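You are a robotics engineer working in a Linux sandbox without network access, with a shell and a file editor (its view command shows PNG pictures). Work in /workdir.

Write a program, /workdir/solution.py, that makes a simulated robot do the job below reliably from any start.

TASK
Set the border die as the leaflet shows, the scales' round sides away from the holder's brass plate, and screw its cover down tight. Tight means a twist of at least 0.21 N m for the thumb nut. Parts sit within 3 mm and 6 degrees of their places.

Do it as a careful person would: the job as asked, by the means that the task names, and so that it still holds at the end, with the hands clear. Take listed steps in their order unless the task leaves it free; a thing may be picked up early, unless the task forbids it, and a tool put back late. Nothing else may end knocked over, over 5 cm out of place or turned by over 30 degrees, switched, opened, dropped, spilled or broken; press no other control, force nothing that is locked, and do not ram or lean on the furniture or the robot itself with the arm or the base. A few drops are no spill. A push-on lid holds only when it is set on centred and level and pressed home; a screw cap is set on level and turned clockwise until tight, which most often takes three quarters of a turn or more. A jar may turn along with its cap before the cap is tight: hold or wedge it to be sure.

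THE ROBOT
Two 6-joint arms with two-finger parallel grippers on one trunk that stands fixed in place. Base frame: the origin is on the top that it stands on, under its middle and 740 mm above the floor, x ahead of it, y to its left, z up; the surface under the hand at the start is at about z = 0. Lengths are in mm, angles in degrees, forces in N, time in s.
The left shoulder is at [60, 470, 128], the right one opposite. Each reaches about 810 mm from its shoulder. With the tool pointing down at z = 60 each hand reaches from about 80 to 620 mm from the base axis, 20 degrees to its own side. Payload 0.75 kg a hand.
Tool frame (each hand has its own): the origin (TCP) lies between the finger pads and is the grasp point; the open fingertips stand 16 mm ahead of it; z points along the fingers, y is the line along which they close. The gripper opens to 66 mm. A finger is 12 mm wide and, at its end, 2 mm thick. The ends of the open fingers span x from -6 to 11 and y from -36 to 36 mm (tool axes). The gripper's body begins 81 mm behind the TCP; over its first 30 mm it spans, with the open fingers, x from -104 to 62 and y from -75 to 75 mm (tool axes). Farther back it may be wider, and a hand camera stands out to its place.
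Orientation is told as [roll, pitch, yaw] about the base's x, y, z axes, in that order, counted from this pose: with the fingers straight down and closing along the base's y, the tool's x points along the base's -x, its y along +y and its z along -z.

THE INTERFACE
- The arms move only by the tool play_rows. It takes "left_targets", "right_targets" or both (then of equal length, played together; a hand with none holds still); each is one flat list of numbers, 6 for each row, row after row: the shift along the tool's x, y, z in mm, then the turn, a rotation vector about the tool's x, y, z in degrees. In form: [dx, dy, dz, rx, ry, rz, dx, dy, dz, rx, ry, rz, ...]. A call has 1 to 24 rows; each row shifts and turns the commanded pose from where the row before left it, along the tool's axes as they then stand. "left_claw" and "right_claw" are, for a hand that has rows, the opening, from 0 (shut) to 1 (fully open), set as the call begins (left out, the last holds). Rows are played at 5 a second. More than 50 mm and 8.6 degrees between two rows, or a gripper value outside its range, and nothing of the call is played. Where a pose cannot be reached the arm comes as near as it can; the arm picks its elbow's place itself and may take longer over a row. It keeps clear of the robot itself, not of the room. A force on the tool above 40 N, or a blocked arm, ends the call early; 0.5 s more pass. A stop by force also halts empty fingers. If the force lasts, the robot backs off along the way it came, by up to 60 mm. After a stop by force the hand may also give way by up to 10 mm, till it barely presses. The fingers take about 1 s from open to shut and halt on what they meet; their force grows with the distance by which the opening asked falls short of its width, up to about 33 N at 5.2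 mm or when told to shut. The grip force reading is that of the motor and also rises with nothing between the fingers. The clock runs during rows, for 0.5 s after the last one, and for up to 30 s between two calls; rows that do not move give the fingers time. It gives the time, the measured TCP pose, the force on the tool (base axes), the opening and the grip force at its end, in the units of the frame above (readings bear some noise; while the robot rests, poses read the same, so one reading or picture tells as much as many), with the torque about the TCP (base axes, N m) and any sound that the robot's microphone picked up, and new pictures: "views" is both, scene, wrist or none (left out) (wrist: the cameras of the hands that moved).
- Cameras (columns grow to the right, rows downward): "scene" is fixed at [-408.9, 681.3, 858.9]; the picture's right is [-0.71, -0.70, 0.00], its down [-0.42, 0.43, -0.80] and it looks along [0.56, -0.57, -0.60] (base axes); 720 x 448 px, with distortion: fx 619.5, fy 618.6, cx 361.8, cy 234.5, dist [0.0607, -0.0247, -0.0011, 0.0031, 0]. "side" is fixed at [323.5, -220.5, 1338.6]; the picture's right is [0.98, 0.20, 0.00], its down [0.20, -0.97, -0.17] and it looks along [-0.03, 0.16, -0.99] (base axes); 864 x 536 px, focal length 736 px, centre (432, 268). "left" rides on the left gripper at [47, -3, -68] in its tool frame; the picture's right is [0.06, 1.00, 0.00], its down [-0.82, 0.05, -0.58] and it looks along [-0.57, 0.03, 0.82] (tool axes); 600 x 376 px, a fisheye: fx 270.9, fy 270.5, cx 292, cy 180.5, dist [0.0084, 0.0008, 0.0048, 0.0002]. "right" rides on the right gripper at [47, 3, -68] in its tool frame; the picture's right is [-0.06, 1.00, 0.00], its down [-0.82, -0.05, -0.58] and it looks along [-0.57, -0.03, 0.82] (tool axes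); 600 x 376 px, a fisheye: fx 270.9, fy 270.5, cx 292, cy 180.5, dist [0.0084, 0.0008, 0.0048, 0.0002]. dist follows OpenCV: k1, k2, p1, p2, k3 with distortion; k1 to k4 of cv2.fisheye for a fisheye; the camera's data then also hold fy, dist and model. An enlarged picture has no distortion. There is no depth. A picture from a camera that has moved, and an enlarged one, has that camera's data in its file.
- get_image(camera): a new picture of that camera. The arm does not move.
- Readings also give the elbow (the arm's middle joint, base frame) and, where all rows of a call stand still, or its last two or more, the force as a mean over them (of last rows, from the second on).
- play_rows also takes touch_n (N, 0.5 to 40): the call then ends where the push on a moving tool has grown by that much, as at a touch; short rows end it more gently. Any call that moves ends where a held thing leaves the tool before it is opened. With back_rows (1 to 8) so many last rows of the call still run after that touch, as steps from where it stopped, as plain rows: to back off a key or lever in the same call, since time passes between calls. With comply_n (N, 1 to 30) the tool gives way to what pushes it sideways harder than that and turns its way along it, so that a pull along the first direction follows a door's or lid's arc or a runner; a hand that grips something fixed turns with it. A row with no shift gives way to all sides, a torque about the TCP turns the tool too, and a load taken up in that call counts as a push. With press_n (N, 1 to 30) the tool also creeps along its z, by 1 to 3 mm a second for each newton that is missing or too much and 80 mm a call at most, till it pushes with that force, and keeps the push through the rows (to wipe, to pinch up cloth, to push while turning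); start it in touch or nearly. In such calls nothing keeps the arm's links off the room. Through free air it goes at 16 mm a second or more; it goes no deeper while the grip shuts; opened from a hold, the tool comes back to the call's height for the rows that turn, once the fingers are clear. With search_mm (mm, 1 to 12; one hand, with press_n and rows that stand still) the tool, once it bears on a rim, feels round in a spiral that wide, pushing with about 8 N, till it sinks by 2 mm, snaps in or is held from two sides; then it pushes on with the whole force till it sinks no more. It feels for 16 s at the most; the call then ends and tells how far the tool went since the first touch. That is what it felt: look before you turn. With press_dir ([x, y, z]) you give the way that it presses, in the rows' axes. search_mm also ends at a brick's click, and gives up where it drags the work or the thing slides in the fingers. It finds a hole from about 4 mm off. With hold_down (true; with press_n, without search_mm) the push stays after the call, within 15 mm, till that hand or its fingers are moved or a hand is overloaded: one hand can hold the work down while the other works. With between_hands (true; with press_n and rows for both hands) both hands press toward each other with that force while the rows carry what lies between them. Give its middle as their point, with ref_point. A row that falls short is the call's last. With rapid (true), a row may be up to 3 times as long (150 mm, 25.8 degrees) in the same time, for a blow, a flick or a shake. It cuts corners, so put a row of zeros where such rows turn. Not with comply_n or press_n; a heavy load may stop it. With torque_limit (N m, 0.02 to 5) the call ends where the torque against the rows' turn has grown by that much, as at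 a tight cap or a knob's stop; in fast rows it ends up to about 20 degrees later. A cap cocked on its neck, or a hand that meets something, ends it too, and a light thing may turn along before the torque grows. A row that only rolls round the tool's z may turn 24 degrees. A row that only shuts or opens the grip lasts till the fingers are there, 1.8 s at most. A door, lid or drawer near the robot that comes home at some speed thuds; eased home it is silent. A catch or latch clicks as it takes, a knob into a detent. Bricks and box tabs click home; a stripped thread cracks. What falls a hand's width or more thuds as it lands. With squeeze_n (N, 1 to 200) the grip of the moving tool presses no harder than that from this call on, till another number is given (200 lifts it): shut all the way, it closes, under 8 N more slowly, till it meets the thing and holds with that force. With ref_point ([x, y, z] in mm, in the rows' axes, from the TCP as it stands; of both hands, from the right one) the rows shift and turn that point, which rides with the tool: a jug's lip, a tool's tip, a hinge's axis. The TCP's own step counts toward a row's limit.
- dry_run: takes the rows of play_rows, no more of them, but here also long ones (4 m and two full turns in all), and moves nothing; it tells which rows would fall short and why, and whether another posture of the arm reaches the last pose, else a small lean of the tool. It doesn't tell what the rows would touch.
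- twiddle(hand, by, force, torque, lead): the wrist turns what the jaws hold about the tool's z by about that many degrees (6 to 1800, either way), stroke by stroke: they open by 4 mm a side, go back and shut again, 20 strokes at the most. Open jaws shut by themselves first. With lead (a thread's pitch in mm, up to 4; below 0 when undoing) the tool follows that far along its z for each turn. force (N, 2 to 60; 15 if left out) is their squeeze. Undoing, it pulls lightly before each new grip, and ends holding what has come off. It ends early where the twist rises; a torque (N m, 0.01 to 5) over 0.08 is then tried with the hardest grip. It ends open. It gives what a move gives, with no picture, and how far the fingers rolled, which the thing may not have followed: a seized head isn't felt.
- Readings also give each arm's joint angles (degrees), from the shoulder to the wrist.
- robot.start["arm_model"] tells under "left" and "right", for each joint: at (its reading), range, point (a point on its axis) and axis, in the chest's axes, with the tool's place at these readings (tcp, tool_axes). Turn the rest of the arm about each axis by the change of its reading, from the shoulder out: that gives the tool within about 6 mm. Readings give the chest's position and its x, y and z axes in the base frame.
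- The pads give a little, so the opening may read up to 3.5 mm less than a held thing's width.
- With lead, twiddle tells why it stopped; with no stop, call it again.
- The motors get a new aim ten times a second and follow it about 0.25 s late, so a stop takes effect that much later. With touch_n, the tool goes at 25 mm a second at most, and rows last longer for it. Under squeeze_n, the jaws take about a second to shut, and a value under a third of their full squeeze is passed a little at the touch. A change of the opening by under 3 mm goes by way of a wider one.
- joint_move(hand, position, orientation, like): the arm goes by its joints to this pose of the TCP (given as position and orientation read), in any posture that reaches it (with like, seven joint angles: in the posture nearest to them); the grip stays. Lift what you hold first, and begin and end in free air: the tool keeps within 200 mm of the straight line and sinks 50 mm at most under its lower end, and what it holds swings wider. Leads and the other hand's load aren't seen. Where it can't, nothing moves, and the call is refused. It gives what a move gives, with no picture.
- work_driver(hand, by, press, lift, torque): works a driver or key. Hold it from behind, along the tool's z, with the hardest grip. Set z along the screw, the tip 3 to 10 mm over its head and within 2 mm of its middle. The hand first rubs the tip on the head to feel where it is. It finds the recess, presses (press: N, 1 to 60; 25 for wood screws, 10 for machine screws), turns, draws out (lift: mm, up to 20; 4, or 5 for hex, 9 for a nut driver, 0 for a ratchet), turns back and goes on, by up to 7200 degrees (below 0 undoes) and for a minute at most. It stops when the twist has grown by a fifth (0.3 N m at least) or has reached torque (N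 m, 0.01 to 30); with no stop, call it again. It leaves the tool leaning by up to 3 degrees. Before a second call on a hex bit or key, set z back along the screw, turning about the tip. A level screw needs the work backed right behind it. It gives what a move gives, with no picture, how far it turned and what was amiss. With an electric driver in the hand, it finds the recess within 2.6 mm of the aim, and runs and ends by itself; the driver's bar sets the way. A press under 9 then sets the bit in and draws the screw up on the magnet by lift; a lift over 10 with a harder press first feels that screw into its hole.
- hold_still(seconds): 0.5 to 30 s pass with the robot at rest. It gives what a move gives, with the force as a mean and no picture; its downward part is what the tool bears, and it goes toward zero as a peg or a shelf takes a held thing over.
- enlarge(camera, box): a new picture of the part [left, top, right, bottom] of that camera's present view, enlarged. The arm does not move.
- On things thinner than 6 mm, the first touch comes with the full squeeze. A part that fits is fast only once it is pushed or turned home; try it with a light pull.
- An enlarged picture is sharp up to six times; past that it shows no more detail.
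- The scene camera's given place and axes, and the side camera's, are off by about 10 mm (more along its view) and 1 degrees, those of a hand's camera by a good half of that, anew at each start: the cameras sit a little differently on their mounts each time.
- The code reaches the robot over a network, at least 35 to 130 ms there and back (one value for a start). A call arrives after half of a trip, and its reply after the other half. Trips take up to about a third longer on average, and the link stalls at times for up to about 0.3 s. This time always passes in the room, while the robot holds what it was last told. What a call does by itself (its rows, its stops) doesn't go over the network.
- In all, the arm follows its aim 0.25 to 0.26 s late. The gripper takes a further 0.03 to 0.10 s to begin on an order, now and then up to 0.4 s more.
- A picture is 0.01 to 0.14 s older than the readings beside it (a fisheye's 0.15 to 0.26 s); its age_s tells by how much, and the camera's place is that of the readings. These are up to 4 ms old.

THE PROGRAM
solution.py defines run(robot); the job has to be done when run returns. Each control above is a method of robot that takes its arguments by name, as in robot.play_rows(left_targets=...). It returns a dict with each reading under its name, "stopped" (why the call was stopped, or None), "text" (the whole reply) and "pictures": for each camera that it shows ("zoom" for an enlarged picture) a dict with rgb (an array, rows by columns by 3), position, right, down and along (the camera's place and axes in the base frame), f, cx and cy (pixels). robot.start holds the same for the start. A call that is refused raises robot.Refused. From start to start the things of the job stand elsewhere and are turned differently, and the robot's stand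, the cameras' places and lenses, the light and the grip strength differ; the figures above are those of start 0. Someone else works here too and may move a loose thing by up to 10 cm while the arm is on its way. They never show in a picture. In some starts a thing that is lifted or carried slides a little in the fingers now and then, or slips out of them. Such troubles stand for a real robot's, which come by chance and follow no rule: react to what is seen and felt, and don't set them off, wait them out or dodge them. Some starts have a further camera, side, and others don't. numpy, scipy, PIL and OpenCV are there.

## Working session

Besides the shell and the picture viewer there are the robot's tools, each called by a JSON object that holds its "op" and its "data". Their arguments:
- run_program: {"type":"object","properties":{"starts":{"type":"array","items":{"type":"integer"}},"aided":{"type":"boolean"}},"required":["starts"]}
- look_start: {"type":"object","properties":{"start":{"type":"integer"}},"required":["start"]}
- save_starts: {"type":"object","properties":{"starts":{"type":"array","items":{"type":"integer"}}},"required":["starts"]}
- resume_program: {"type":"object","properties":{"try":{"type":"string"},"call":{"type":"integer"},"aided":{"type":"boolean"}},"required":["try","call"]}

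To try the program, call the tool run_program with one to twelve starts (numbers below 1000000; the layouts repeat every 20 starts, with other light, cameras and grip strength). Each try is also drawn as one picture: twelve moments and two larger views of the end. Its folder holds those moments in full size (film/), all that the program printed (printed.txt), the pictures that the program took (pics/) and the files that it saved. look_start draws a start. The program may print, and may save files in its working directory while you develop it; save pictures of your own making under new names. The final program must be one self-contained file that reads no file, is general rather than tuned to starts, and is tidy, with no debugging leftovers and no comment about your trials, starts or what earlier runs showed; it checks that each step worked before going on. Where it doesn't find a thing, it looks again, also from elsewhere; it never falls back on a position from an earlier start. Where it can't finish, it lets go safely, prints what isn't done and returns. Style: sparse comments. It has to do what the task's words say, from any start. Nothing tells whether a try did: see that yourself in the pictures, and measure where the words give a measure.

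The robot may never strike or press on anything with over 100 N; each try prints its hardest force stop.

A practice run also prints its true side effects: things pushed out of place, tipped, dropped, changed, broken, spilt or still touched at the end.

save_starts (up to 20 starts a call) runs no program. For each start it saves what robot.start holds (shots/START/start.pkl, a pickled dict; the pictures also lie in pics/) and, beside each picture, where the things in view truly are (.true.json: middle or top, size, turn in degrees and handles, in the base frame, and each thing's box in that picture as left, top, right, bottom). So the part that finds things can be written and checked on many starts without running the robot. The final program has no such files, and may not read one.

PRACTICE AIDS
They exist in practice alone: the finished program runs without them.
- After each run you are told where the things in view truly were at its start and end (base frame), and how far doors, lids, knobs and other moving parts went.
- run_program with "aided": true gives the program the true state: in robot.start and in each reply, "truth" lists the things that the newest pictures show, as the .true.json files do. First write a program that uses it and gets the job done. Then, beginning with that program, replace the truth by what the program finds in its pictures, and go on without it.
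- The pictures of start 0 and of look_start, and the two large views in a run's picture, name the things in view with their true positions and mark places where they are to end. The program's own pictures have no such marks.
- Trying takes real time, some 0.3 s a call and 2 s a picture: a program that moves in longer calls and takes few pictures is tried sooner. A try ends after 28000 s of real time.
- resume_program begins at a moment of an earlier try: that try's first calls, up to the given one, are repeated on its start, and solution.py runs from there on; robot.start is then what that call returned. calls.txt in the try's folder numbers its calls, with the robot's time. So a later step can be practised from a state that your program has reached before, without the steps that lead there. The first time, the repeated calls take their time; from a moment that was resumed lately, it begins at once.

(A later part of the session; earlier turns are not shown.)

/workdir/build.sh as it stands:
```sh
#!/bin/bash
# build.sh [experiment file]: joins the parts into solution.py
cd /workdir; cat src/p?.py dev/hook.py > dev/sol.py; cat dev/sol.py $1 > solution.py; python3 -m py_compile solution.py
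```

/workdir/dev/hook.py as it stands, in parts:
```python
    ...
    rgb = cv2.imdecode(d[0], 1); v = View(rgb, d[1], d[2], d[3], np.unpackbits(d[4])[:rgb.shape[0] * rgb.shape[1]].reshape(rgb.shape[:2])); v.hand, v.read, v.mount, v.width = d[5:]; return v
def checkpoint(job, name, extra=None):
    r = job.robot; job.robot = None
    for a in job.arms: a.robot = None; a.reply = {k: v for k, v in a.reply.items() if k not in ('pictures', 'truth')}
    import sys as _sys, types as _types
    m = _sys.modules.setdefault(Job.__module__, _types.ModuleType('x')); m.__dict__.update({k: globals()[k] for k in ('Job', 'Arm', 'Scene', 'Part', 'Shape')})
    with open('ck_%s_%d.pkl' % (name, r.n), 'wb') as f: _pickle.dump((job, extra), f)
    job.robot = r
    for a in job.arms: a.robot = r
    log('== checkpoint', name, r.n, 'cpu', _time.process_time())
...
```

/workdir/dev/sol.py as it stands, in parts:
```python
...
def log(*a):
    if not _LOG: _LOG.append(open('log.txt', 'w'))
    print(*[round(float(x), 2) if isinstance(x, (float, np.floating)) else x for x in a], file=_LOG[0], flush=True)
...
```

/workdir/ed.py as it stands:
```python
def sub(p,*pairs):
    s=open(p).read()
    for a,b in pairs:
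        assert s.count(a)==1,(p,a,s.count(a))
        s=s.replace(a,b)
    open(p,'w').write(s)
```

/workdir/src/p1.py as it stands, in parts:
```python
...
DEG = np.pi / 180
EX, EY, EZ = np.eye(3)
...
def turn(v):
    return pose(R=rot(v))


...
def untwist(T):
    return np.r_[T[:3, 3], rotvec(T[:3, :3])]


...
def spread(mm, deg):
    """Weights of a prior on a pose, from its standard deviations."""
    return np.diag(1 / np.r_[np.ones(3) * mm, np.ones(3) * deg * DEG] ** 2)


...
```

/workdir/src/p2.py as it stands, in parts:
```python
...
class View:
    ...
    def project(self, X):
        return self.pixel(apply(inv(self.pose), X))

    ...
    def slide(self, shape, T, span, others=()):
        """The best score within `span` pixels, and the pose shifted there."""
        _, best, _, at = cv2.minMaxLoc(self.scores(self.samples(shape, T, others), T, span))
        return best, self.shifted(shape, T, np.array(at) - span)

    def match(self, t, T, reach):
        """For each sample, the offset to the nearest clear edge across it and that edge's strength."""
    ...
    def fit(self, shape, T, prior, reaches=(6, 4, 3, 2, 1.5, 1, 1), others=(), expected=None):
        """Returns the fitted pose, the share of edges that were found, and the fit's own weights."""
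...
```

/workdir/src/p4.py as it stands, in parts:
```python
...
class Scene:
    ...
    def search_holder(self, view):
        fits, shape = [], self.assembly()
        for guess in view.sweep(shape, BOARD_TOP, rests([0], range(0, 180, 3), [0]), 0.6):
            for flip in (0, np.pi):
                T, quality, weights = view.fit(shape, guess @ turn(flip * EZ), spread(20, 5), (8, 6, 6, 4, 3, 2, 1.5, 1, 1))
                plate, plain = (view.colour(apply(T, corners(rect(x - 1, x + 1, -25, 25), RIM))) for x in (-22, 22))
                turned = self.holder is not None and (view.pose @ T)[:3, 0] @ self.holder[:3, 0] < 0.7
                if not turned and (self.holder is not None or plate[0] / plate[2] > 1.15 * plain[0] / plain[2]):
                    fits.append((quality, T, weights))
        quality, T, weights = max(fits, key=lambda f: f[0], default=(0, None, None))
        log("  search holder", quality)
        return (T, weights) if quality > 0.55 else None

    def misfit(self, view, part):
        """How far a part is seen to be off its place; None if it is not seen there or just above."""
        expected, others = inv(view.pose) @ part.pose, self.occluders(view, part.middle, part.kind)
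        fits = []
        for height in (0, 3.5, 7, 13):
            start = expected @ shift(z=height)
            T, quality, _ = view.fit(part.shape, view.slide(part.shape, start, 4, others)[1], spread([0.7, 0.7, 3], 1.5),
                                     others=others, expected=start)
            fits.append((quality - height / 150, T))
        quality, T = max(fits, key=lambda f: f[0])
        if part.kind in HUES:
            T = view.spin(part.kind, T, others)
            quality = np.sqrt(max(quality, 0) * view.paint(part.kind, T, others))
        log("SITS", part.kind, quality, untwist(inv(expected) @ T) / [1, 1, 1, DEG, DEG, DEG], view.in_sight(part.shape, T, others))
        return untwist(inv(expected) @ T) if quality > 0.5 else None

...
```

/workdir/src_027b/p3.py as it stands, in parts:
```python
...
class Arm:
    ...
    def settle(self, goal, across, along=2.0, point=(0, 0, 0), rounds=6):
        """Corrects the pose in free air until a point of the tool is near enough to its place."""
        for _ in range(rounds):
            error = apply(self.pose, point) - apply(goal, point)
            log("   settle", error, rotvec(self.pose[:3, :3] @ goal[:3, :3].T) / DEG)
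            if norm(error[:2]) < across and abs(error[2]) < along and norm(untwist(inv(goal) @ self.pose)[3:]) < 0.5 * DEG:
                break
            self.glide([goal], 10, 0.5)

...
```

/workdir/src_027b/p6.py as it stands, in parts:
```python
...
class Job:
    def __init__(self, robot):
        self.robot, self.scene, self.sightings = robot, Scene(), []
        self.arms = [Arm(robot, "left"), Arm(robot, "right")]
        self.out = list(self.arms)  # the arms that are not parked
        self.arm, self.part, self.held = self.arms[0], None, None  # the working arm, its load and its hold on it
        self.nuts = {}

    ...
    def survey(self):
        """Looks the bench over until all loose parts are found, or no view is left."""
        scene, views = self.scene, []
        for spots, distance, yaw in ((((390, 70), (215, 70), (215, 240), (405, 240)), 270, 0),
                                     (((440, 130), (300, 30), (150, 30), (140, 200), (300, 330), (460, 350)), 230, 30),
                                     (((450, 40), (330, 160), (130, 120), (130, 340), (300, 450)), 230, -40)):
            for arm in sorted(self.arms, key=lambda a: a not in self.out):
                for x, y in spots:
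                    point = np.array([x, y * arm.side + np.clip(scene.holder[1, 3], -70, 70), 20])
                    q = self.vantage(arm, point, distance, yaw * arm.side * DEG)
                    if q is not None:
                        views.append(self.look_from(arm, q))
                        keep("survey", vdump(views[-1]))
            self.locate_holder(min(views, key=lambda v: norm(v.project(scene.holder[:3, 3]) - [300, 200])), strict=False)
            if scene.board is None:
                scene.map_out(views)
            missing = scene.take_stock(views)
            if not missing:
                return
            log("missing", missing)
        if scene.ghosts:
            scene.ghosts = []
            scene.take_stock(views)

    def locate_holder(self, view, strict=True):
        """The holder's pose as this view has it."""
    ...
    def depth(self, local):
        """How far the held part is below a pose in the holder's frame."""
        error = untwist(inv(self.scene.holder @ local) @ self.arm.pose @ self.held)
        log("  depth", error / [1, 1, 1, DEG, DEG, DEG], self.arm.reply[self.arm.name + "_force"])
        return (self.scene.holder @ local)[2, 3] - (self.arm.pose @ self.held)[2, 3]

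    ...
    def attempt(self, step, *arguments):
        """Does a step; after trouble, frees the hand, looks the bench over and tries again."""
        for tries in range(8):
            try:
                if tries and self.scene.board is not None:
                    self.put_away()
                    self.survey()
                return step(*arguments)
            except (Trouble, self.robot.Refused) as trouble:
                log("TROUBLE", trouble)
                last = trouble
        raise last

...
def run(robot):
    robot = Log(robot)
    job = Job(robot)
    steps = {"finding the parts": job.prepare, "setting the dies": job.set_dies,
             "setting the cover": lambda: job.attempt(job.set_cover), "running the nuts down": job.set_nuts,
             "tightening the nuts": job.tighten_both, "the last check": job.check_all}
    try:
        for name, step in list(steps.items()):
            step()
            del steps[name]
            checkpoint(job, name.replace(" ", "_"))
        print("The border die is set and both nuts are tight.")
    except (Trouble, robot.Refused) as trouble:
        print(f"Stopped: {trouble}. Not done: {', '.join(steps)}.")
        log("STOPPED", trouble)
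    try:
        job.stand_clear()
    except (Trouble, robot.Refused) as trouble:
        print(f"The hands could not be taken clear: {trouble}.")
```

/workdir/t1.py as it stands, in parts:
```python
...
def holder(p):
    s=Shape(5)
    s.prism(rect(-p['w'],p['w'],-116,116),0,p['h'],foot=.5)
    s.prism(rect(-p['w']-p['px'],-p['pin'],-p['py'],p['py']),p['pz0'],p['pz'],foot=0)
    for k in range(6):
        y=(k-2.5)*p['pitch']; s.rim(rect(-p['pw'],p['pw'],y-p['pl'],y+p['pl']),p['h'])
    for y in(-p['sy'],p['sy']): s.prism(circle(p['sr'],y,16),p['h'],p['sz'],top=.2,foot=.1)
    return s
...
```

```bash
cd /workdir && python3 - <<'EOF'
from ed import sub
sub('src/p6.py',('''        self.robot, self.scene, self.sightings = robot, Scene(), []
''','''        self.robot, self.scene, self.sightings = robot, Scene(), []
        self.setbacks = Trouble, robot.Refused, ValueError, cv2.error  # the last two come from degenerate fits
'''),
('''            except (Trouble, self.robot.Refused) as trouble:
                log("TROUBLE", trouble)
''','''            except self.setbacks as trouble:
                log("TROUBLE", trouble, *([] if isinstance(trouble, Trouble) else [__import__("traceback").format_exc()]))
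'''),
('''    except (Trouble, robot.Refused) as trouble:
        print(f"Stopped''','''    except job.setbacks as trouble:
        print(f"Stopped'''),
('''    except (Trouble, robot.Refused) as trouble:
        print(f"The hands''','''    except job.setbacks as trouble:
        print(f"The hands'''),
('''            self.locate_holder(min(views, key=lambda v: norm(v.project(scene.holder[:3, 3]) - [300, 200])), strict=False)
''','''            nearest = min(views, key=lambda v: norm(v.project(scene.holder[:3, 3]) - [300, 200]))
            self.locate_holder(nearest, strict=False)
'''))
sub('src/p3.py',('''            if norm(error[:2]) < across and abs(error[2]) < along and norm(untwist(inv(goal) @ self.pose)[3:]) < 0.5 * DEG:
''','''            askew = norm(untwist(inv(goal) @ self.pose)[3:])
            if norm(error[:2]) < across and abs(error[2]) < along and askew < 0.5 * DEG:
'''))
sub('src/p4.py',('''                T, quality, weights = view.fit(shape, guess @ turn(flip * EZ), spread(20, 5), (8, 6, 6, 4, 3, 2, 1.5, 1, 1))
''','''                start = guess @ turn(flip * EZ)
                T, quality, weights = view.fit(shape, start, spread(20, 5), (8, 6, 6, 4, 3, 2, 1.5, 1, 1))
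'''),
('''            T, quality, _ = view.fit(part.shape, view.slide(part.shape, start, 4, others)[1], spread([0.7, 0.7, 3], 1.5),
                                     others=others, expected=start)
''','''            _, T = view.slide(part.shape, start, 4, others)
            T, quality, _ = view.fit(part.shape, T, spread([0.7, 0.7, 3], 1.5), others=others, expected=start)
'''))
EOF
cat > strip.py <<'EOF'
# makes the final file from src/
import re,glob,sys
s=''.join(open(f).read() for f in sorted(glob.glob('src/p?.py')))
s=s.replace('''        error = untwist(inv(self.scene.holder @ local) @ self.arm.pose @ self.held)\n''','')
out=[l for l in s.splitlines(True) if not re.match(r'\s*(log\(|keep\(|checkpoint\(|robot = Log\(|self\.depth\()',l)]
s=''.join(out); compile(s,'x','exec')
for i,l in enumerate(s.splitlines()):
    if len(l)>120: print('long',i+1,len(l))
open(sys.argv[1] if len(sys.argv)>1 else 'dev/final.py','w').write(s)
EOF
python3 strip.py; wc dev/final.py; python3 -m pyflakes dev/final.py 2>&1 | head; ./build.sh; rm -rf src_027b; cp -r src src_028
```

```text
 1915 12321 95798 dev/final.py
python3.13: No module named pyflakes
```

{"op": "run_program", "data": {"starts": [94,102,75,76,77,78,79,80,83,84,85,89], "aided": true}}

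```text
start 94: the program crashed; ended at 115 s after 58 calls; force stops 0; side effects: none; picture: runs/028_start94/film.png
truly, at the start (base frame, mm): red scale die middle [355.0, 81.0, 35.0], turned 58.0 degrees; blue ring die middle [217.0, 191.0, 35.0], turned -64.0 degrees; green star die middle [461.0, -223.0, 23.0], turned 10.0 degrees; yellow diamond die middle [269.0, 242.0, 35.0], turned 99.0 degrees; blue ring die middle [351.0, 155.0, 35.0], turned 0.0 degrees; red scale die middle [486.0, 267.0, 10.0], turned 6.0 degrees; slotted cover middle [402.0, 30.0, 25.0], turned -90.0 degrees; thumb nut middle [302.0, 178.0, 25.0], turned 23.0 degrees; thumb nut middle [226.0, -179.0, 25.0], turned -166.0 degrees; die holder middle [294.0, 30.0, 42.0], turned -90.0 degrees; cream work board middle [320.0, 30.0, 10.0], turned -90.0 degrees; tumbler middle [306.0, -332.0, 29.0], turned -90.0 degrees; tumbler middle [225.0, -332.0, 29.0], turned -90.0 degrees; border die leaflet middle [565.0, 30.0, 133.0], turned -90.0 degrees; tumbler middle [306.0, -413.0, 29.0], turned -90.0 degrees; tumbler middle [225.0, -413.0, 29.0], turned -90.0 degrees
truly, at the end (base frame, mm): red scale die middle [355.0, 81.0, 35.0], turned 58.0 degrees; blue ring die middle [217.0, 191.0, 35.0], turned -64.0 degrees; green star die middle [461.0, -223.0, 23.0], turned 10.0 degrees; yellow diamond die middle [269.0, 242.0, 35.0], turned 99.0 degrees; blue ring die middle [351.0, 155.0, 35.0], turned 0.0 degrees; red scale die middle [486.0, 267.0, 10.0], turned 6.0 degrees; slotted cover middle [402.0, 30.0, 25.0], turned -90.0 degrees; thumb nut middle [302.0, 178.0, 25.0], turned 23.0 degrees; thumb nut middle [226.0, -179.0, 25.0], turned -166.0 degrees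; tumbler middle [306.0, -413.0, 29.0], turned -90.0 degrees; tumbler middle [225.0, -413.0, 29.0], turned -90.0 degrees; tumbler middle [306.0, -494.0, 29.0], turned -90.0 degrees; tumbler middle [306.0, -332.0, 29.0], turned -90.0 degrees; tumbler middle [225.0, -494.0, 29.0], turned -90.0 degrees; tumbler middle [225.0, -332.0, 29.0], turned -90.0 degrees; shipping label middle [343.0, -620.0, 75.0], turned -90.0 degrees
Traceback (most recent call last):
  File "solution.py", line 1940, in run
    checkpoint(job, name.replace(" ", "_"))
    ~~~~~~~~~~^^^^^^^^^^^^^^^^^^^^^^^^^^^^^
  File "solution.py", line 1981, in checkpoint
    with open('ck_%s_%d.pkl' % (name, r.n), 'wb') as f: _pickle.dump((job, extra), f)
                                                        ~~~~~~~~~~~~^^^^^^^^^^^^^^^^^
_pickle.PicklingError: Can't pickle <class '<run_path>.Trouble'>: attribute lookup Trouble on <run_path> failed

start 102: the program crashed; ended at 114 s after 58 calls; force stops 0; side effects: none; picture: runs/028_start102/film.png
truly, at the start (base frame, mm): red scale die middle [183.0, 46.0, 23.0], turned -75.0 degrees; blue ring die middle [156.0, -149.0, 10.0], turned -108.0 degrees; green star die middle [314.0, -374.0, 23.0], turned -146.0 degrees; yellow diamond die middle [214.0, 126.0, 35.0], turned 70.0 degrees; blue ring die middle [295.0, -290.0, 35.0], turned -44.0 degrees; red scale die middle [439.0, 107.0, 35.0], turned 71.0 degrees; slotted cover middle [402.0, -70.0, 25.0], turned -90.0 degrees; thumb nut middle [323.0, 104.0, 25.0], turned 125.0 degrees; thumb nut middle [186.0, -296.0, 14.0], turned 7.0 degrees; unfinished tray middle [375.0, 425.0, 21.0], turned -150.0 degrees; tumbler middle [306.0, -432.0, 29.0], turned -90.0 degrees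; tumbler middle [225.0, -432.0, 29.0], turned -90.0 degrees; tumbler middle [306.0, -513.0, 29.0], turned -90.0 degrees; tumbler middle [225.0, -513.0, 29.0], turned -90.0 degrees; die holder middle [294.0, -70.0, 42.0], turned -90.0 degrees; cream work board middle [320.0, -70.0, 10.0], turned -90.0 degrees
truly, at the end (base frame, mm): red scale die middle [183.0, 46.0, 23.0], turned -75.0 degrees; blue ring die middle [156.0, -149.0, 10.0], turned -108.0 degrees; green star die middle [314.0, -374.0, 23.0], turned -146.0 degrees; yellow diamond die middle [214.0, 126.0, 35.0], turned 70.0 degrees; blue ring die middle [295.0, -290.0, 35.0], turned -44.0 degrees; red scale die middle [439.0, 107.0, 35.0], turned 71.0 degrees; slotted cover middle [402.0, -70.0, 25.0], turned -90.0 degrees; thumb nut middle [323.0, 104.0, 25.0], turned 125.0 degrees; thumb nut middle [186.0, -296.0, 14.0], turned 7.0 degrees; tumbler middle [306.0, -432.0, 29.0], turned -90.0 degrees; tumbler middle [225.0, -432.0, 29.0], turned -90.0 degrees; tumbler middle [306.0, -513.0, 29.0], turned -90.0 degrees; tumbler middle [225.0, -513.0, 29.0], turned -90.0 degrees; tumbler middle [306.0, -594.0, 29.0], turned -90.0 degrees; tumbler middle [225.0, -594.0, 29.0], turned -90.0 degrees; unfinished tray middle [375.0, 425.0, 21.0], turned -150.0 degrees
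Traceback (most recent call last):
  File "solution.py", line 1940, in run
    checkpoint(job, name.replace(" ", "_"))
    ~~~~~~~~~~^^^^^^^^^^^^^^^^^^^^^^^^^^^^^
  File "solution.py", line 1981, in checkpoint
    with open('ck_%s_%d.pkl' % (name, r.n), 'wb') as f: _pickle.dump((job, extra), f)
                                                        ~~~~~~~~~~~~^^^^^^^^^^^^^^^^^
_pickle.PicklingError: Can't pickle <class '<run_path>.Trouble'>: attribute lookup Trouble on <run_path> failed

start 75: the program crashed; ended at 116 s after 58 calls; force stops 0; side effects: none; picture: runs/028_start75/film.png
truly, at the start (base frame, mm): red scale die middle [330.0, -112.0, 35.0], turned -10.0 degrees; blue ring die middle [236.0, -127.0, 35.0], turned -168.0 degrees; green star die middle [153.0, -129.0, 23.0], turned -20.0 degrees; yellow diamond die middle [273.0, 260.0, 35.0], turned 18.0 degrees; blue ring die middle [172.0, -52.0, 23.0], turned 103.0 degrees; red scale die middle [235.0, 108.0, 35.0], turned 118.0 degrees; slotted cover middle [402.0, 30.0, 25.0], turned -90.0 degrees; thumb nut middle [166.0, 222.0, 13.0], turned -111.0 degrees; thumb nut middle [392.0, -127.0, 25.0], turned 52.0 degrees; die holder middle [294.0, 30.0, 42.0], turned -90.0 degrees; cream work board middle [320.0, 30.0, 10.0], turned -90.0 degrees; tumbler middle [306.0, -332.0, 29.0], turned -90.0 degrees; tumbler middle [306.0, -413.0, 29.0], turned -90.0 degrees; border die leaflet middle [573.0, -42.0, 133.0], turned -84.0 degrees; tumbler middle [225.0, -332.0, 29.0], turned -90.0 degrees; tumbler middle [225.0, -413.0, 29.0], turned -90.0 degrees
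truly, at the end (base frame, mm): red scale die middle [330.0, -112.0, 35.0], turned -10.0 degrees; blue ring die middle [236.0, -127.0, 35.0], turned -168.0 degrees; green star die middle [153.0, -129.0, 23.0], turned -20.0 degrees; yellow diamond die middle [273.0, 260.0, 35.0], turned 18.0 degrees; blue ring die middle [172.0, -52.0, 23.0], turned 103.0 degrees; red scale die middle [235.0, 108.0, 35.0], turned 118.0 degrees; slotted cover middle [402.0, 30.0, 25.0], turned -90.0 degrees; thumb nut middle [166.0, 222.0, 13.0], turned -111.0 degrees; thumb nut middle [392.0, -127.0, 25.0], turned 52.0 degrees; tumbler middle [306.0, -413.0, 29.0], turned -90.0 degrees; tumbler middle [225.0, -413.0, 29.0], turned -90.0 degrees; tumbler middle [306.0, -494.0, 29.0], turned -90.0 degrees; tumbler middle [306.0, -332.0, 29.0], turned -90.0 degrees; tumbler middle [225.0, -494.0, 29.0], turned -90.0 degrees; tumbler middle [225.0, -332.0, 29.0], turned -90.0 degrees; shipping label middle [343.0, -620.0, 75.0], turned -90.0 degrees
Traceback (most recent call last):
  File "solution.py", line 1940, in run
    checkpoint(job, name.replace(" ", "_"))
    ~~~~~~~~~~^^^^^^^^^^^^^^^^^^^^^^^^^^^^^
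  File "solution.py", line 1981, in checkpoint
    with open('ck_%s_%d.pkl' % (name, r.n), 'wb') as f: _pickle.dump((job, extra), f)
                                                        ~~~~~~~~~~~~^^^^^^^^^^^^^^^^^
_pickle.PicklingError: Can't pickle <class '<run_path>.Trouble'>: attribute lookup Trouble on <run_path> failed

start 76: the program crashed; ended at 118 s after 58 calls; force stops 0; side effects: none; picture: runs/028_start76/film.png
truly, at the start (base frame, mm): red scale die middle [413.0, -306.0, 23.0], turned 178.0 degrees; blue ring die middle [257.0, -112.0, 35.0], turned 166.0 degrees; green star die middle [168.0, -3.0, 23.0], turned 42.0 degrees; yellow diamond die middle [202.0, 202.0, 35.0], turned 171.0 degrees; blue ring die middle [240.0, 153.0, 35.0], turned 133.0 degrees; red scale die middle [410.0, 228.0, 35.0], turned -164.0 degrees; slotted cover middle [402.0, 30.0, 25.0], turned -90.0 degrees; thumb nut middle [339.0, 174.0, 25.0], turned 3.0 degrees; thumb nut middle [228.0, -186.0, 25.0], turned -23.0 degrees; die holder middle [294.0, 30.0, 42.0], turned -90.0 degrees; cream work board middle [320.0, 30.0, 10.0], turned -90.0 degrees; tumbler middle [306.0, -332.0, 29.0], turned -90.0 degrees; tumbler middle [225.0, -332.0, 29.0], turned -90.0 degrees; border die leaflet middle [569.0, -73.0, 133.0], turned -90.0 degrees; tumbler middle [306.0, -413.0, 29.0], turned -90.0 degrees; tumbler middle [225.0, -413.0, 29.0], turned -90.0 degrees
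truly, at the end (base frame, mm): red scale die middle [413.0, -306.0, 23.0], turned 178.0 degrees; blue ring die middle [257.0, -112.0, 35.0], turned 166.0 degrees; green star die middle [168.0, -3.0, 23.0], turned 42.0 degrees; yellow diamond die middle [202.0, 202.0, 35.0], turned 171.0 degrees; blue ring die middle [240.0, 153.0, 35.0], turned 133.0 degrees; red scale die middle [410.0, 228.0, 35.0], turned -164.0 degrees; slotted cover middle [402.0, 30.0, 25.0], turned -90.0 degrees; thumb nut middle [339.0, 174.0, 25.0], turned 3.0 degrees; thumb nut middle [228.0, -186.0, 25.0], turned -23.0 degrees; tumbler middle [306.0, -413.0, 29.0], turned -90.0 degrees; tumbler middle [225.0, -413.0, 29.0], turned -90.0 degrees; tumbler middle [306.0, -494.0, 29.0], turned -90.0 degrees; tumbler middle [306.0, -332.0, 29.0], turned -90.0 degrees; tumbler middle [225.0, -494.0, 29.0], turned -90.0 degrees; tumbler middle [225.0, -332.0, 29.0], turned -90.0 degrees; shipping label middle [343.0, -620.0, 75.0], turned -90.0 degrees
Traceback (most recent call last):
  File "solution.py", line 1940, in run
    checkpoint(job, name.replace(" ", "_"))
    ~~~~~~~~~~^^^^^^^^^^^^^^^^^^^^^^^^^^^^^
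  File "solution.py", line 1981, in checkpoint
    with open('ck_%s_%d.pkl' % (name, r.n), 'wb') as f: _pickle.dump((job, extra), f)
                                                        ~~~~~~~~~~~~^^^^^^^^^^^^^^^^^
_pickle.PicklingError: Can't pickle <class '<run_path>.Trouble'>: attribute lookup Trouble on <run_path> failed

start 77: the program crashed; ended at 121 s after 58 calls; force stops 0; side effects: none; picture: runs/028_start77/film.png
truly, at the start (base frame, mm): red scale die middle [181.0, -136.0, 23.0], turned -87.0 degrees; blue ring die middle [241.0, 43.0, 35.0], turned -38.0 degrees; green star die middle [445.0, -341.0, 23.0], turned 123.0 degrees; yellow diamond die middle [230.0, 2.0, 35.0], turned 174.0 degrees; blue ring die middle [189.0, -51.0, 23.0], turned 0.0 degrees; red scale die middle [350.0, -94.0, 35.0], turned 97.0 degrees; slotted cover middle [402.0, -20.0, 25.0], turned -90.0 degrees; thumb nut middle [337.0, 196.0, 25.0], turned -39.0 degrees; thumb nut middle [424.0, -206.0, 25.0], turned -26.0 degrees; die holder middle [294.0, -20.0, 42.0], turned -90.0 degrees; cream work board middle [320.0, -20.0, 10.0], turned -90.0 degrees; tumbler middle [306.0, -382.0, 29.0], turned -90.0 degrees; tumbler middle [306.0, -463.0, 29.0], turned -90.0 degrees; tumbler middle [225.0, -382.0, 29.0], turned -90.0 degrees; border die leaflet middle [586.0, -61.0, 133.0], turned -95.0 degrees; tumbler middle [225.0, -463.0, 29.0], turned -90.0 degrees
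truly, at the end (base frame, mm): red scale die middle [181.0, -136.0, 23.0], turned -87.0 degrees; blue ring die middle [241.0, 43.0, 35.0], turned -38.0 degrees; green star die middle [445.0, -341.0, 23.0], turned 123.0 degrees; yellow diamond die middle [230.0, 2.0, 35.0], turned 174.0 degrees; blue ring die middle [189.0, -51.0, 23.0], turned 0.0 degrees; red scale die middle [350.0, -94.0, 35.0], turned 97.0 degrees; slotted cover middle [402.0, -20.0, 25.0], turned -90.0 degrees; thumb nut middle [337.0, 196.0, 25.0], turned -39.0 degrees; thumb nut middle [424.0, -206.0, 25.0], turned -26.0 degrees; tumbler middle [306.0, -382.0, 29.0], turned -90.0 degrees; tumbler middle [306.0, -463.0, 29.0], turned -90.0 degrees; tumbler middle [225.0, -382.0, 29.0], turned -90.0 degrees; tumbler middle [225.0, -463.0, 29.0], turned -90.0 degrees; tumbler middle [306.0, -544.0, 29.0], turned -90.0 degrees; tumbler middle [225.0, -544.0, 29.0], turned -90.0 degrees; shipping label middle [343.0, -670.0, 75.0], turned -90.0 degrees
Traceback (most recent call last):
  File "solution.py", line 1940, in run
    checkpoint(job, name.replace(" ", "_"))
    ~~~~~~~~~~^^^^^^^^^^^^^^^^^^^^^^^^^^^^^
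  File "solution.py", line 1981, in checkpoint
    with open('ck_%s_%d.pkl' % (name, r.n), 'wb') as f: _pickle.dump((job, extra), f)
                                                        ~~~~~~~~~~~~^^^^^^^^^^^^^^^^^
_pickle.PicklingError: Can't pickle <class '<run_path>.Trouble'>: attribute lookup Trouble on <run_path> failed

start 78: the program crashed; ended at 117 s after 58 calls; force stops 0; side effects: none; picture: runs/028_start78/film.png
truly, at the start (base frame, mm): red scale die middle [153.0, 78.0, 23.0], turned -30.0 degrees; blue ring die middle [185.0, 189.0, 23.0], turned -134.0 degrees; green star die middle [240.0, 5.0, 35.0], turned -123.0 degrees; yellow diamond die middle [241.0, 54.0, 35.0], turned 138.0 degrees; blue ring die middle [360.0, -54.0, 35.0], turned -88.0 degrees; red scale die middle [421.0, 178.0, 35.0], turned -48.0 degrees; slotted cover middle [402.0, 30.0, 25.0], turned -90.0 degrees; thumb nut middle [182.0, 271.0, 13.0], turned 103.0 degrees; thumb nut middle [214.0, -91.0, 25.0], turned 147.0 degrees; die holder middle [294.0, 30.0, 42.0], turned -90.0 degrees; cream work board middle [320.0, 30.0, 10.0], turned -90.0 degrees; border die leaflet middle [576.0, 47.0, 133.0], turned -86.0 degrees; tumbler middle [306.0, -332.0, 29.0], turned -90.0 degrees; tumbler middle [225.0, -332.0, 29.0], turned -90.0 degrees; tumbler middle [306.0, -413.0, 29.0], turned -90.0 degrees; tumbler middle [225.0, -413.0, 29.0], turned -90.0 degrees
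truly, at the end (base frame, mm): red scale die middle [153.0, 78.0, 23.0], turned -30.0 degrees; blue ring die middle [185.0, 189.0, 23.0], turned -134.0 degrees; green star die middle [240.0, 5.0, 35.0], turned -123.0 degrees; yellow diamond die middle [241.0, 54.0, 35.0], turned 138.0 degrees; blue ring die middle [360.0, -54.0, 35.0], turned -88.0 degrees; red scale die middle [421.0, 178.0, 35.0], turned -48.0 degrees; slotted cover middle [402.0, 30.0, 25.0], turned -90.0 degrees; thumb nut middle [182.0, 271.0, 13.0], turned 103.0 degrees; thumb nut middle [214.0, -91.0, 25.0], turned 147.0 degrees; tumbler middle [306.0, -413.0, 29.0], turned -90.0 degrees; tumbler middle [225.0, -413.0, 29.0], turned -90.0 degrees; tumbler middle [306.0, -494.0, 29.0], turned -90.0 degrees; tumbler middle [306.0, -332.0, 29.0], turned -90.0 degrees; tumbler middle [225.0, -494.0, 29.0], turned -90.0 degrees; tumbler middle [225.0, -332.0, 29.0], turned -90.0 degrees; shipping label middle [343.0, -620.0, 75.0], turned -90.0 degrees
Traceback (most recent call last):
  File "solution.py", line 1940, in run
    checkpoint(job, name.replace(" ", "_"))
    ~~~~~~~~~~^^^^^^^^^^^^^^^^^^^^^^^^^^^^^
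  File "solution.py", line 1981, in checkpoint
    with open('ck_%s_%d.pkl' % (name, r.n), 'wb') as f: _pickle.dump((job, extra), f)
                                                        ~~~~~~~~~~~~^^^^^^^^^^^^^^^^^
_pickle.PicklingError: Can't pickle <class '<run_path>.Trouble'>: attribute lookup Trouble on <run_path> failed

start 79: the program crashed; ended at 115 s after 58 calls; force stops 0; side effects: none; picture: runs/028_start79/film.png
truly, at the start (base frame, mm): red scale die middle [225.0, -220.0, 35.0], turned 42.0 degrees; blue ring die middle [174.0, 139.0, 23.0], turned 57.0 degrees; green star die middle [223.0, -35.0, 35.0], turned -112.0 degrees; yellow diamond die middle [297.0, 191.0, 35.0], turned 55.0 degrees; blue ring die middle [449.0, -261.0, 23.0], turned -161.0 degrees; red scale die middle [229.0, 273.0, 35.0], turned 24.0 degrees; slotted cover middle [402.0, 30.0, 25.0], turned -90.0 degrees; thumb nut middle [379.0, 181.0, 25.0], turned 65.0 degrees; thumb nut middle [316.0, -201.0, 25.0], turned 62.0 degrees; tumbler middle [306.0, -332.0, 29.0], turned -90.0 degrees; unfinished tray middle [375.0, 525.0, 21.0], turned -150.0 degrees; tumbler middle [225.0, -332.0, 29.0], turned -90.0 degrees; tumbler middle [306.0, -413.0, 29.0], turned -90.0 degrees; tumbler middle [225.0, -413.0, 29.0], turned -90.0 degrees; tumbler middle [306.0, -494.0, 29.0], turned -90.0 degrees; tumbler middle [225.0, -494.0, 29.0], turned -90.0 degrees
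truly, at the end (base frame, mm): red scale die middle [225.0, -220.0, 35.0], turned 42.0 degrees; blue ring die middle [174.0, 139.0, 23.0], turned 57.0 degrees; green star die middle [223.0, -35.0, 35.0], turned -112.0 degrees; yellow diamond die middle [297.0, 191.0, 35.0], turned 55.0 degrees; blue ring die middle [449.0, -261.0, 23.0], turned -161.0 degrees; red scale die middle [229.0, 273.0, 35.0], turned 24.0 degrees; slotted cover middle [402.0, 30.0, 25.0], turned -90.0 degrees; thumb nut middle [379.0, 181.0, 25.0], turned 65.0 degrees; thumb nut middle [316.0, -201.0, 25.0], turned 62.0 degrees; tumbler middle [306.0, -413.0, 29.0], turned -90.0 degrees; tumbler middle [225.0, -413.0, 29.0], turned -90.0 degrees; tumbler middle [306.0, -494.0, 29.0], turned -90.0 degrees; tumbler middle [306.0, -332.0, 29.0], turned -90.0 degrees; tumbler middle [225.0, -494.0, 29.0], turned -90.0 degrees; tumbler middle [225.0, -332.0, 29.0], turned -90.0 degrees; border die leaflet middle [584.0, 74.0, 133.0], turned -93.0 degrees
Traceback (most recent call last):
  File "solution.py", line 1940, in run
    checkpoint(job, name.replace(" ", "_"))
    ~~~~~~~~~~^^^^^^^^^^^^^^^^^^^^^^^^^^^^^
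  File "solution.py", line 1981, in checkpoint
    with open('ck_%s_%d.pkl' % (name, r.n), 'wb') as f: _pickle.dump((job, extra), f)
                                                        ~~~~~~~~~~~~^^^^^^^^^^^^^^^^^
_pickle.PicklingError: Can't pickle <class '<run_path>.Trouble'>: attribute lookup Trouble on <run_path> failed

start 80: the program crashed; ended at 116 s after 58 calls; force stops 0; side effects: none; picture: runs/028_start80/film.png
truly, at the start (base frame, mm): red scale die middle [186.0, 26.0, 23.0], turned -72.0 degrees; blue ring die middle [269.0, -124.0, 35.0], turned 119.0 degrees; green star die middle [462.0, -205.0, 20.0], turned -91.0 degrees; yellow diamond die middle [296.0, 211.0, 35.0], turned 150.0 degrees; blue ring die middle [243.0, 120.0, 35.0], turned 4.0 degrees; red scale die middle [407.0, 181.0, 35.0], turned 8.0 degrees; slotted cover middle [402.0, 30.0, 25.0], turned -90.0 degrees; thumb nut middle [190.0, 115.0, 13.0], turned 112.0 degrees; thumb nut middle [398.0, -293.0, 13.0], turned -54.0 degrees; die holder middle [294.0, 30.0, 42.0], turned -90.0 degrees; cream work board middle [320.0, 30.0, 10.0], turned -90.0 degrees; tumbler middle [306.0, -332.0, 29.0], turned -90.0 degrees; tumbler middle [225.0, -332.0, 29.0], turned -90.0 degrees; border die leaflet middle [576.0, 3.0, 133.0], turned -92.0 degrees; tumbler middle [306.0, -413.0, 29.0], turned -90.0 degrees; tumbler middle [225.0, -413.0, 29.0], turned -90.0 degrees
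truly, at the end (base frame, mm): red scale die middle [186.0, 26.0, 23.0], turned -72.0 degrees; blue ring die middle [269.0, -124.0, 35.0], turned 119.0 degrees; green star die middle [462.0, -205.0, 20.0], turned -91.0 degrees; yellow diamond die middle [296.0, 211.0, 35.0], turned 150.0 degrees; blue ring die middle [243.0, 120.0, 35.0], turned 4.0 degrees; red scale die middle [407.0, 181.0, 35.0], turned 8.0 degrees; slotted cover middle [402.0, 30.0, 25.0], turned -90.0 degrees; thumb nut middle [190.0, 115.0, 13.0], turned 112.0 degrees; thumb nut middle [398.0, -293.0, 13.0], turned -54.0 degrees; tumbler middle [306.0, -413.0, 29.0], turned -90.0 degrees; tumbler middle [225.0, -413.0, 29.0], turned -90.0 degrees; tumbler middle [306.0, -494.0, 29.0], turned -90.0 degrees; tumbler middle [306.0, -332.0, 29.0], turned -90.0 degrees; tumbler middle [225.0, -494.0, 29.0], turned -90.0 degrees; tumbler middle [225.0, -332.0, 29.0], turned -90.0 degrees; shipping label middle [343.0, -620.0, 75.0], turned -90.0 degrees
Traceback (most recent call last):
  File "solution.py", line 1940, in run
    checkpoint(job, name.replace(" ", "_"))
    ~~~~~~~~~~^^^^^^^^^^^^^^^^^^^^^^^^^^^^^
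  File "solution.py", line 1981, in checkpoint
    with open('ck_%s_%d.pkl' % (name, r.n), 'wb') as f: _pickle.dump((job, extra), f)
                                                        ~~~~~~~~~~~~^^^^^^^^^^^^^^^^^
_pickle.PicklingError: Can't pickle <class '<run_path>.Trouble'>: attribute lookup Trouble on <run_path> failed

start 83: the program crashed; ended at 116 s after 58 calls; force stops 0; side effects: none; picture: runs/028_start83/film.png
truly, at the start (base frame, mm): red scale die middle [240.0, 91.0, 35.0], turned 53.0 degrees; blue ring die middle [314.0, 256.0, 35.0], turned 58.0 degrees; green star die middle [172.0, -134.0, 23.0], turned 166.0 degrees; yellow diamond die middle [240.0, -6.0, 35.0], turned 19.0 degrees; blue ring die middle [149.0, -57.0, 10.0], turned 12.0 degrees; red scale die middle [412.0, 194.0, 35.0], turned -12.0 degrees; slotted cover middle [402.0, 30.0, 25.0], turned -90.0 degrees; thumb nut middle [182.0, 228.0, 13.0], turned -168.0 degrees; thumb nut middle [247.0, -238.0, 25.0], turned 123.0 degrees; die holder middle [294.0, 30.0, 42.0], turned -90.0 degrees; cream work board middle [320.0, 30.0, 10.0], turned -90.0 degrees; border die leaflet middle [576.0, -49.0, 133.0], turned -88.0 degrees; tumbler middle [306.0, -332.0, 29.0], turned -90.0 degrees; tumbler middle [225.0, -332.0, 29.0], turned -90.0 degrees; tumbler middle [306.0, -413.0, 29.0], turned -90.0 degrees; tumbler middle [225.0, -413.0, 29.0], turned -90.0 degrees
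truly, at the end (base frame, mm): red scale die middle [240.0, 91.0, 35.0], turned 53.0 degrees; blue ring die middle [314.0, 256.0, 35.0], turned 58.0 degrees; green star die middle [172.0, -134.0, 23.0], turned 166.0 degrees; yellow diamond die middle [240.0, -6.0, 35.0], turned 19.0 degrees; blue ring die middle [149.0, -57.0, 10.0], turned 12.0 degrees; red scale die middle [412.0, 194.0, 35.0], turned -12.0 degrees; slotted cover middle [402.0, 30.0, 25.0], turned -90.0 degrees; thumb nut middle [182.0, 228.0, 13.0], turned -168.0 degrees; thumb nut middle [247.0, -238.0, 25.0], turned 123.0 degrees; tumbler middle [306.0, -413.0, 29.0], turned -90.0 degrees; tumbler middle [225.0, -413.0, 29.0], turned -90.0 degrees; tumbler middle [306.0, -494.0, 29.0], turned -90.0 degrees; tumbler middle [306.0, -332.0, 29.0], turned -90.0 degrees; tumbler middle [225.0, -494.0, 29.0], turned -90.0 degrees; tumbler middle [225.0, -332.0, 29.0], turned -90.0 degrees; shipping label middle [343.0, -620.0, 75.0], turned -90.0 degrees
Traceback (most recent call last):
  File "solution.py", line 1940, in run
    checkpoint(job, name.replace(" ", "_"))
    ~~~~~~~~~~^^^^^^^^^^^^^^^^^^^^^^^^^^^^^
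  File "solution.py", line 1981, in checkpoint
    with open('ck_%s_%d.pkl' % (name, r.n), 'wb') as f: _pickle.dump((job, extra), f)
                                                        ~~~~~~~~~~~~^^^^^^^^^^^^^^^^^
_pickle.PicklingError: Can't pickle <class '<run_path>.Trouble'>: attribute lookup Trouble on <run_path> failed

start 84: the program crashed; ended at 117 s after 58 calls; force stops 0; side effects: none; picture: runs/028_start84/film.png
truly, at the start (base frame, mm): red scale die middle [211.0, -77.0, 35.0], turned 126.0 degrees; blue ring die middle [351.0, 136.0, 35.0], turned -7.0 degrees; green star die middle [436.0, -185.0, 35.0], turned 121.0 degrees; yellow diamond die middle [214.0, 217.0, 35.0], turned 103.0 degrees; blue ring die middle [328.0, -188.0, 35.0], turned 164.0 degrees; red scale die middle [241.0, 171.0, 35.0], turned 68.0 degrees; slotted cover middle [402.0, 30.0, 25.0], turned -90.0 degrees; thumb nut middle [355.0, 210.0, 25.0], turned -145.0 degrees; thumb nut middle [454.0, -258.0, 13.0], turned 102.0 degrees; die holder middle [294.0, 30.0, 42.0], turned -90.0 degrees; cream work board middle [320.0, 30.0, 10.0], turned -90.0 degrees; tumbler middle [306.0, -332.0, 29.0], turned -90.0 degrees; tumbler middle [306.0, -413.0, 29.0], turned -90.0 degrees; tumbler middle [225.0, -332.0, 29.0], turned -90.0 degrees; tumbler middle [225.0, -413.0, 29.0], turned -90.0 degrees; tumbler middle [306.0, -494.0, 29.0], turned -90.0 degrees
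truly, at the end (base frame, mm): red scale die middle [211.0, -77.0, 35.0], turned 126.0 degrees; blue ring die middle [351.0, 136.0, 35.0], turned -7.0 degrees; green star die middle [436.0, -185.0, 35.0], turned 121.0 degrees; yellow diamond die middle [214.0, 217.0, 35.0], turned 103.0 degrees; blue ring die middle [328.0, -188.0, 35.0], turned 164.0 degrees; red scale die middle [241.0, 171.0, 35.0], turned 68.0 degrees; slotted cover middle [402.0, 30.0, 25.0], turned -90.0 degrees; thumb nut middle [355.0, 210.0, 25.0], turned -145.0 degrees; thumb nut middle [454.0, -258.0, 13.0], turned 102.0 degrees; tumbler middle [306.0, -413.0, 29.0], turned -90.0 degrees; tumbler middle [225.0, -413.0, 29.0], turned -90.0 degrees; tumbler middle [306.0, -494.0, 29.0], turned -90.0 degrees; tumbler middle [306.0, -332.0, 29.0], turned -90.0 degrees; tumbler middle [225.0, -494.0, 29.0], turned -90.0 degrees; tumbler middle [225.0, -332.0, 29.0], turned -90.0 degrees; border die leaflet middle [575.0, 73.0, 133.0], turned -93.0 degrees
Traceback (most recent call last):
  File "solution.py", line 1940, in run
    checkpoint(job, name.replace(" ", "_"))
    ~~~~~~~~~~^^^^^^^^^^^^^^^^^^^^^^^^^^^^^
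  File "solution.py", line 1981, in checkpoint
    with open('ck_%s_%d.pkl' % (name, r.n), 'wb') as f: _pickle.dump((job, extra), f)
                                                        ~~~~~~~~~~~~^^^^^^^^^^^^^^^^^
_pickle.PicklingError: Can't pickle <class '<run_path>.Trouble'>: attribute lookup Trouble on <run_path> failed

start 85: the program crashed; ended at 112 s after 58 calls; force stops 0; side effects: none; picture: runs/028_start85/film.png
truly, at the start (base frame, mm): red scale die middle [376.0, -266.0, 23.0], turned 64.0 degrees; blue ring die middle [156.0, -103.0, 10.0], turned 0.0 degrees; green star die middle [162.0, 11.0, 23.0], turned 97.0 degrees; yellow diamond die middle [180.0, 166.0, 23.0], turned -50.0 degrees; blue ring die middle [283.0, -280.0, 23.0], turned -134.0 degrees; red scale die middle [222.0, 110.0, 35.0], turned -132.0 degrees; slotted cover middle [402.0, 30.0, 25.0], turned -90.0 degrees; thumb nut middle [416.0, 252.0, 25.0], turned 178.0 degrees; thumb nut middle [263.0, -147.0, 25.0], turned 30.0 degrees; unfinished tray middle [375.0, 525.0, 21.0], turned -150.0 degrees; tumbler middle [306.0, -332.0, 29.0], turned -90.0 degrees; tumbler middle [225.0, -332.0, 29.0], turned -90.0 degrees; tumbler middle [306.0, -413.0, 29.0], turned -90.0 degrees; tumbler middle [225.0, -413.0, 29.0], turned -90.0 degrees; tumbler middle [306.0, -494.0, 29.0], turned -90.0 degrees; tumbler middle [225.0, -494.0, 29.0], turned -90.0 degrees
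truly, at the end (base frame, mm): red scale die middle [376.0, -266.0, 23.0], turned 64.0 degrees; blue ring die middle [156.0, -103.0, 10.0], turned 0.0 degrees; green star die middle [162.0, 11.0, 23.0], turned 97.0 degrees; yellow diamond die middle [180.0, 166.0, 23.0], turned -50.0 degrees; blue ring die middle [283.0, -280.0, 23.0], turned -134.0 degrees; red scale die middle [222.0, 110.0, 35.0], turned -132.0 degrees; slotted cover middle [402.0, 30.0, 25.0], turned -90.0 degrees; thumb nut middle [416.0, 252.0, 25.0], turned 178.0 degrees; thumb nut middle [263.0, -147.0, 25.0], turned 30.0 degrees; tumbler middle [306.0, -413.0, 29.0], turned -90.0 degrees; tumbler middle [225.0, -413.0, 29.0], turned -90.0 degrees; tumbler middle [306.0, -494.0, 29.0], turned -90.0 degrees; tumbler middle [306.0, -332.0, 29.0], turned -90.0 degrees; tumbler middle [225.0, -494.0, 29.0], turned -90.0 degrees; tumbler middle [225.0, -332.0, 29.0], turned -90.0 degrees; shipping label middle [343.0, -620.0, 75.0], turned -90.0 degrees
Traceback (most recent call last):
  File "solution.py", line 1940, in run
    checkpoint(job, name.replace(" ", "_"))
    ~~~~~~~~~~^^^^^^^^^^^^^^^^^^^^^^^^^^^^^
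  File "solution.py", line 1981, in checkpoint
    with open('ck_%s_%d.pkl' % (name, r.n), 'wb') as f: _pickle.dump((job, extra), f)
                                                        ~~~~~~~~~~~~^^^^^^^^^^^^^^^^^
_pickle.PicklingError: Can't pickle <class '<run_path>.Trouble'>: attribute lookup Trouble on <run_path> failed

start 89: the program crashed; ended at 117 s after 58 calls; force stops 0; side effects: none; picture: runs/028_start89/film.png
truly, at the start (base frame, mm): red scale die middle [320.0, -232.0, 35.0], turned 154.0 degrees; blue ring die middle [176.0, 209.0, 23.0], turned 117.0 degrees; green star die middle [172.0, -93.0, 23.0], turned -132.0 degrees; yellow diamond die middle [428.0, 236.0, 35.0], turned 179.0 degrees; blue ring die middle [464.0, -266.0, 23.0], turned 51.0 degrees; red scale die middle [245.0, 29.0, 35.0], turned 103.0 degrees; slotted cover middle [402.0, 30.0, 25.0], turned -90.0 degrees; thumb nut middle [364.0, 211.0, 25.0], turned -171.0 degrees; thumb nut middle [301.0, -152.0, 25.0], turned -125.0 degrees; die holder middle [294.0, 30.0, 42.0], turned -90.0 degrees; cream work board middle [320.0, 30.0, 10.0], turned -90.0 degrees; tumbler middle [306.0, -332.0, 29.0], turned -90.0 degrees; tumbler middle [306.0, -413.0, 29.0], turned -90.0 degrees; tumbler middle [225.0, -332.0, 29.0], turned -90.0 degrees; tumbler middle [225.0, -413.0, 29.0], turned -90.0 degrees; tumbler middle [306.0, -494.0, 29.0], turned -90.0 degrees
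truly, at the end (base frame, mm): red scale die middle [320.0, -232.0, 35.0], turned 154.0 degrees; blue ring die middle [176.0, 209.0, 23.0], turned 117.0 degrees; green star die middle [172.0, -93.0, 23.0], turned -132.0 degrees; yellow diamond die middle [428.0, 236.0, 35.0], turned 179.0 degrees; blue ring die middle [464.0, -266.0, 23.0], turned 51.0 degrees; red scale die middle [245.0, 29.0, 35.0], turned 103.0 degrees; slotted cover middle [402.0, 30.0, 25.0], turned -90.0 degrees; thumb nut middle [364.0, 211.0, 25.0], turned -171.0 degrees; thumb nut middle [301.0, -152.0, 25.0], turned -125.0 degrees; tumbler middle [306.0, -413.0, 29.0], turned -90.0 degrees; tumbler middle [225.0, -413.0, 29.0], turned -90.0 degrees; tumbler middle [306.0, -494.0, 29.0], turned -90.0 degrees; tumbler middle [306.0, -332.0, 29.0], turned -90.0 degrees; tumbler middle [225.0, -494.0, 29.0], turned -90.0 degrees; tumbler middle [225.0, -332.0, 29.0], turned -90.0 degrees; shipping label middle [343.0, -620.0, 75.0], turned -90.0 degrees
Traceback (most recent call last):
  File "solution.py", line 1940, in run
    checkpoint(job, name.replace(" ", "_"))
    ~~~~~~~~~~^^^^^^^^^^^^^^^^^^^^^^^^^^^^^
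  File "solution.py", line 1981, in checkpoint
    with open('ck_%s_%d.pkl' % (name, r.n), 'wb') as f: _pickle.dump((job, extra), f)
                                                        ~~~~~~~~~~~~^^^^^^^^^^^^^^^^^
_pickle.PicklingError: Can't pickle <class '<run_path>.Trouble'>: attribute lookup Trouble on <run_path> failed
```

```bash
cd /workdir && python3 - <<'EOF'
s=open('dev/hook.py').read()
i=s.index('def checkpoint')
s=s[:i]+"def checkpoint(job, name, extra=None):\n    log('== checkpoint', name, job.robot.n, 'cpu', _time.process_time())\n"
open('dev/hook.py','w').write(s)
EOF
./build.sh; tail -3 solution.py; rm -rf runs/028_*; df -h . | tail -1
```

```text
    rgb = cv2.imdecode(d[0], 1); v = View(rgb, d[1], d[2], d[3], np.unpackbits(d[4])[:rgb.shape[0] * rgb.shape[1]].reshape(rgb.shape[:2])); v.hand, v.read, v.mount, v.width = d[5:]; return v
def checkpoint(job, name, extra=None):
    log('== checkpoint', name, job.robot.n, 'cpu', _time.process_time())
/dev/vda        252G   11G   71G  14% /
```

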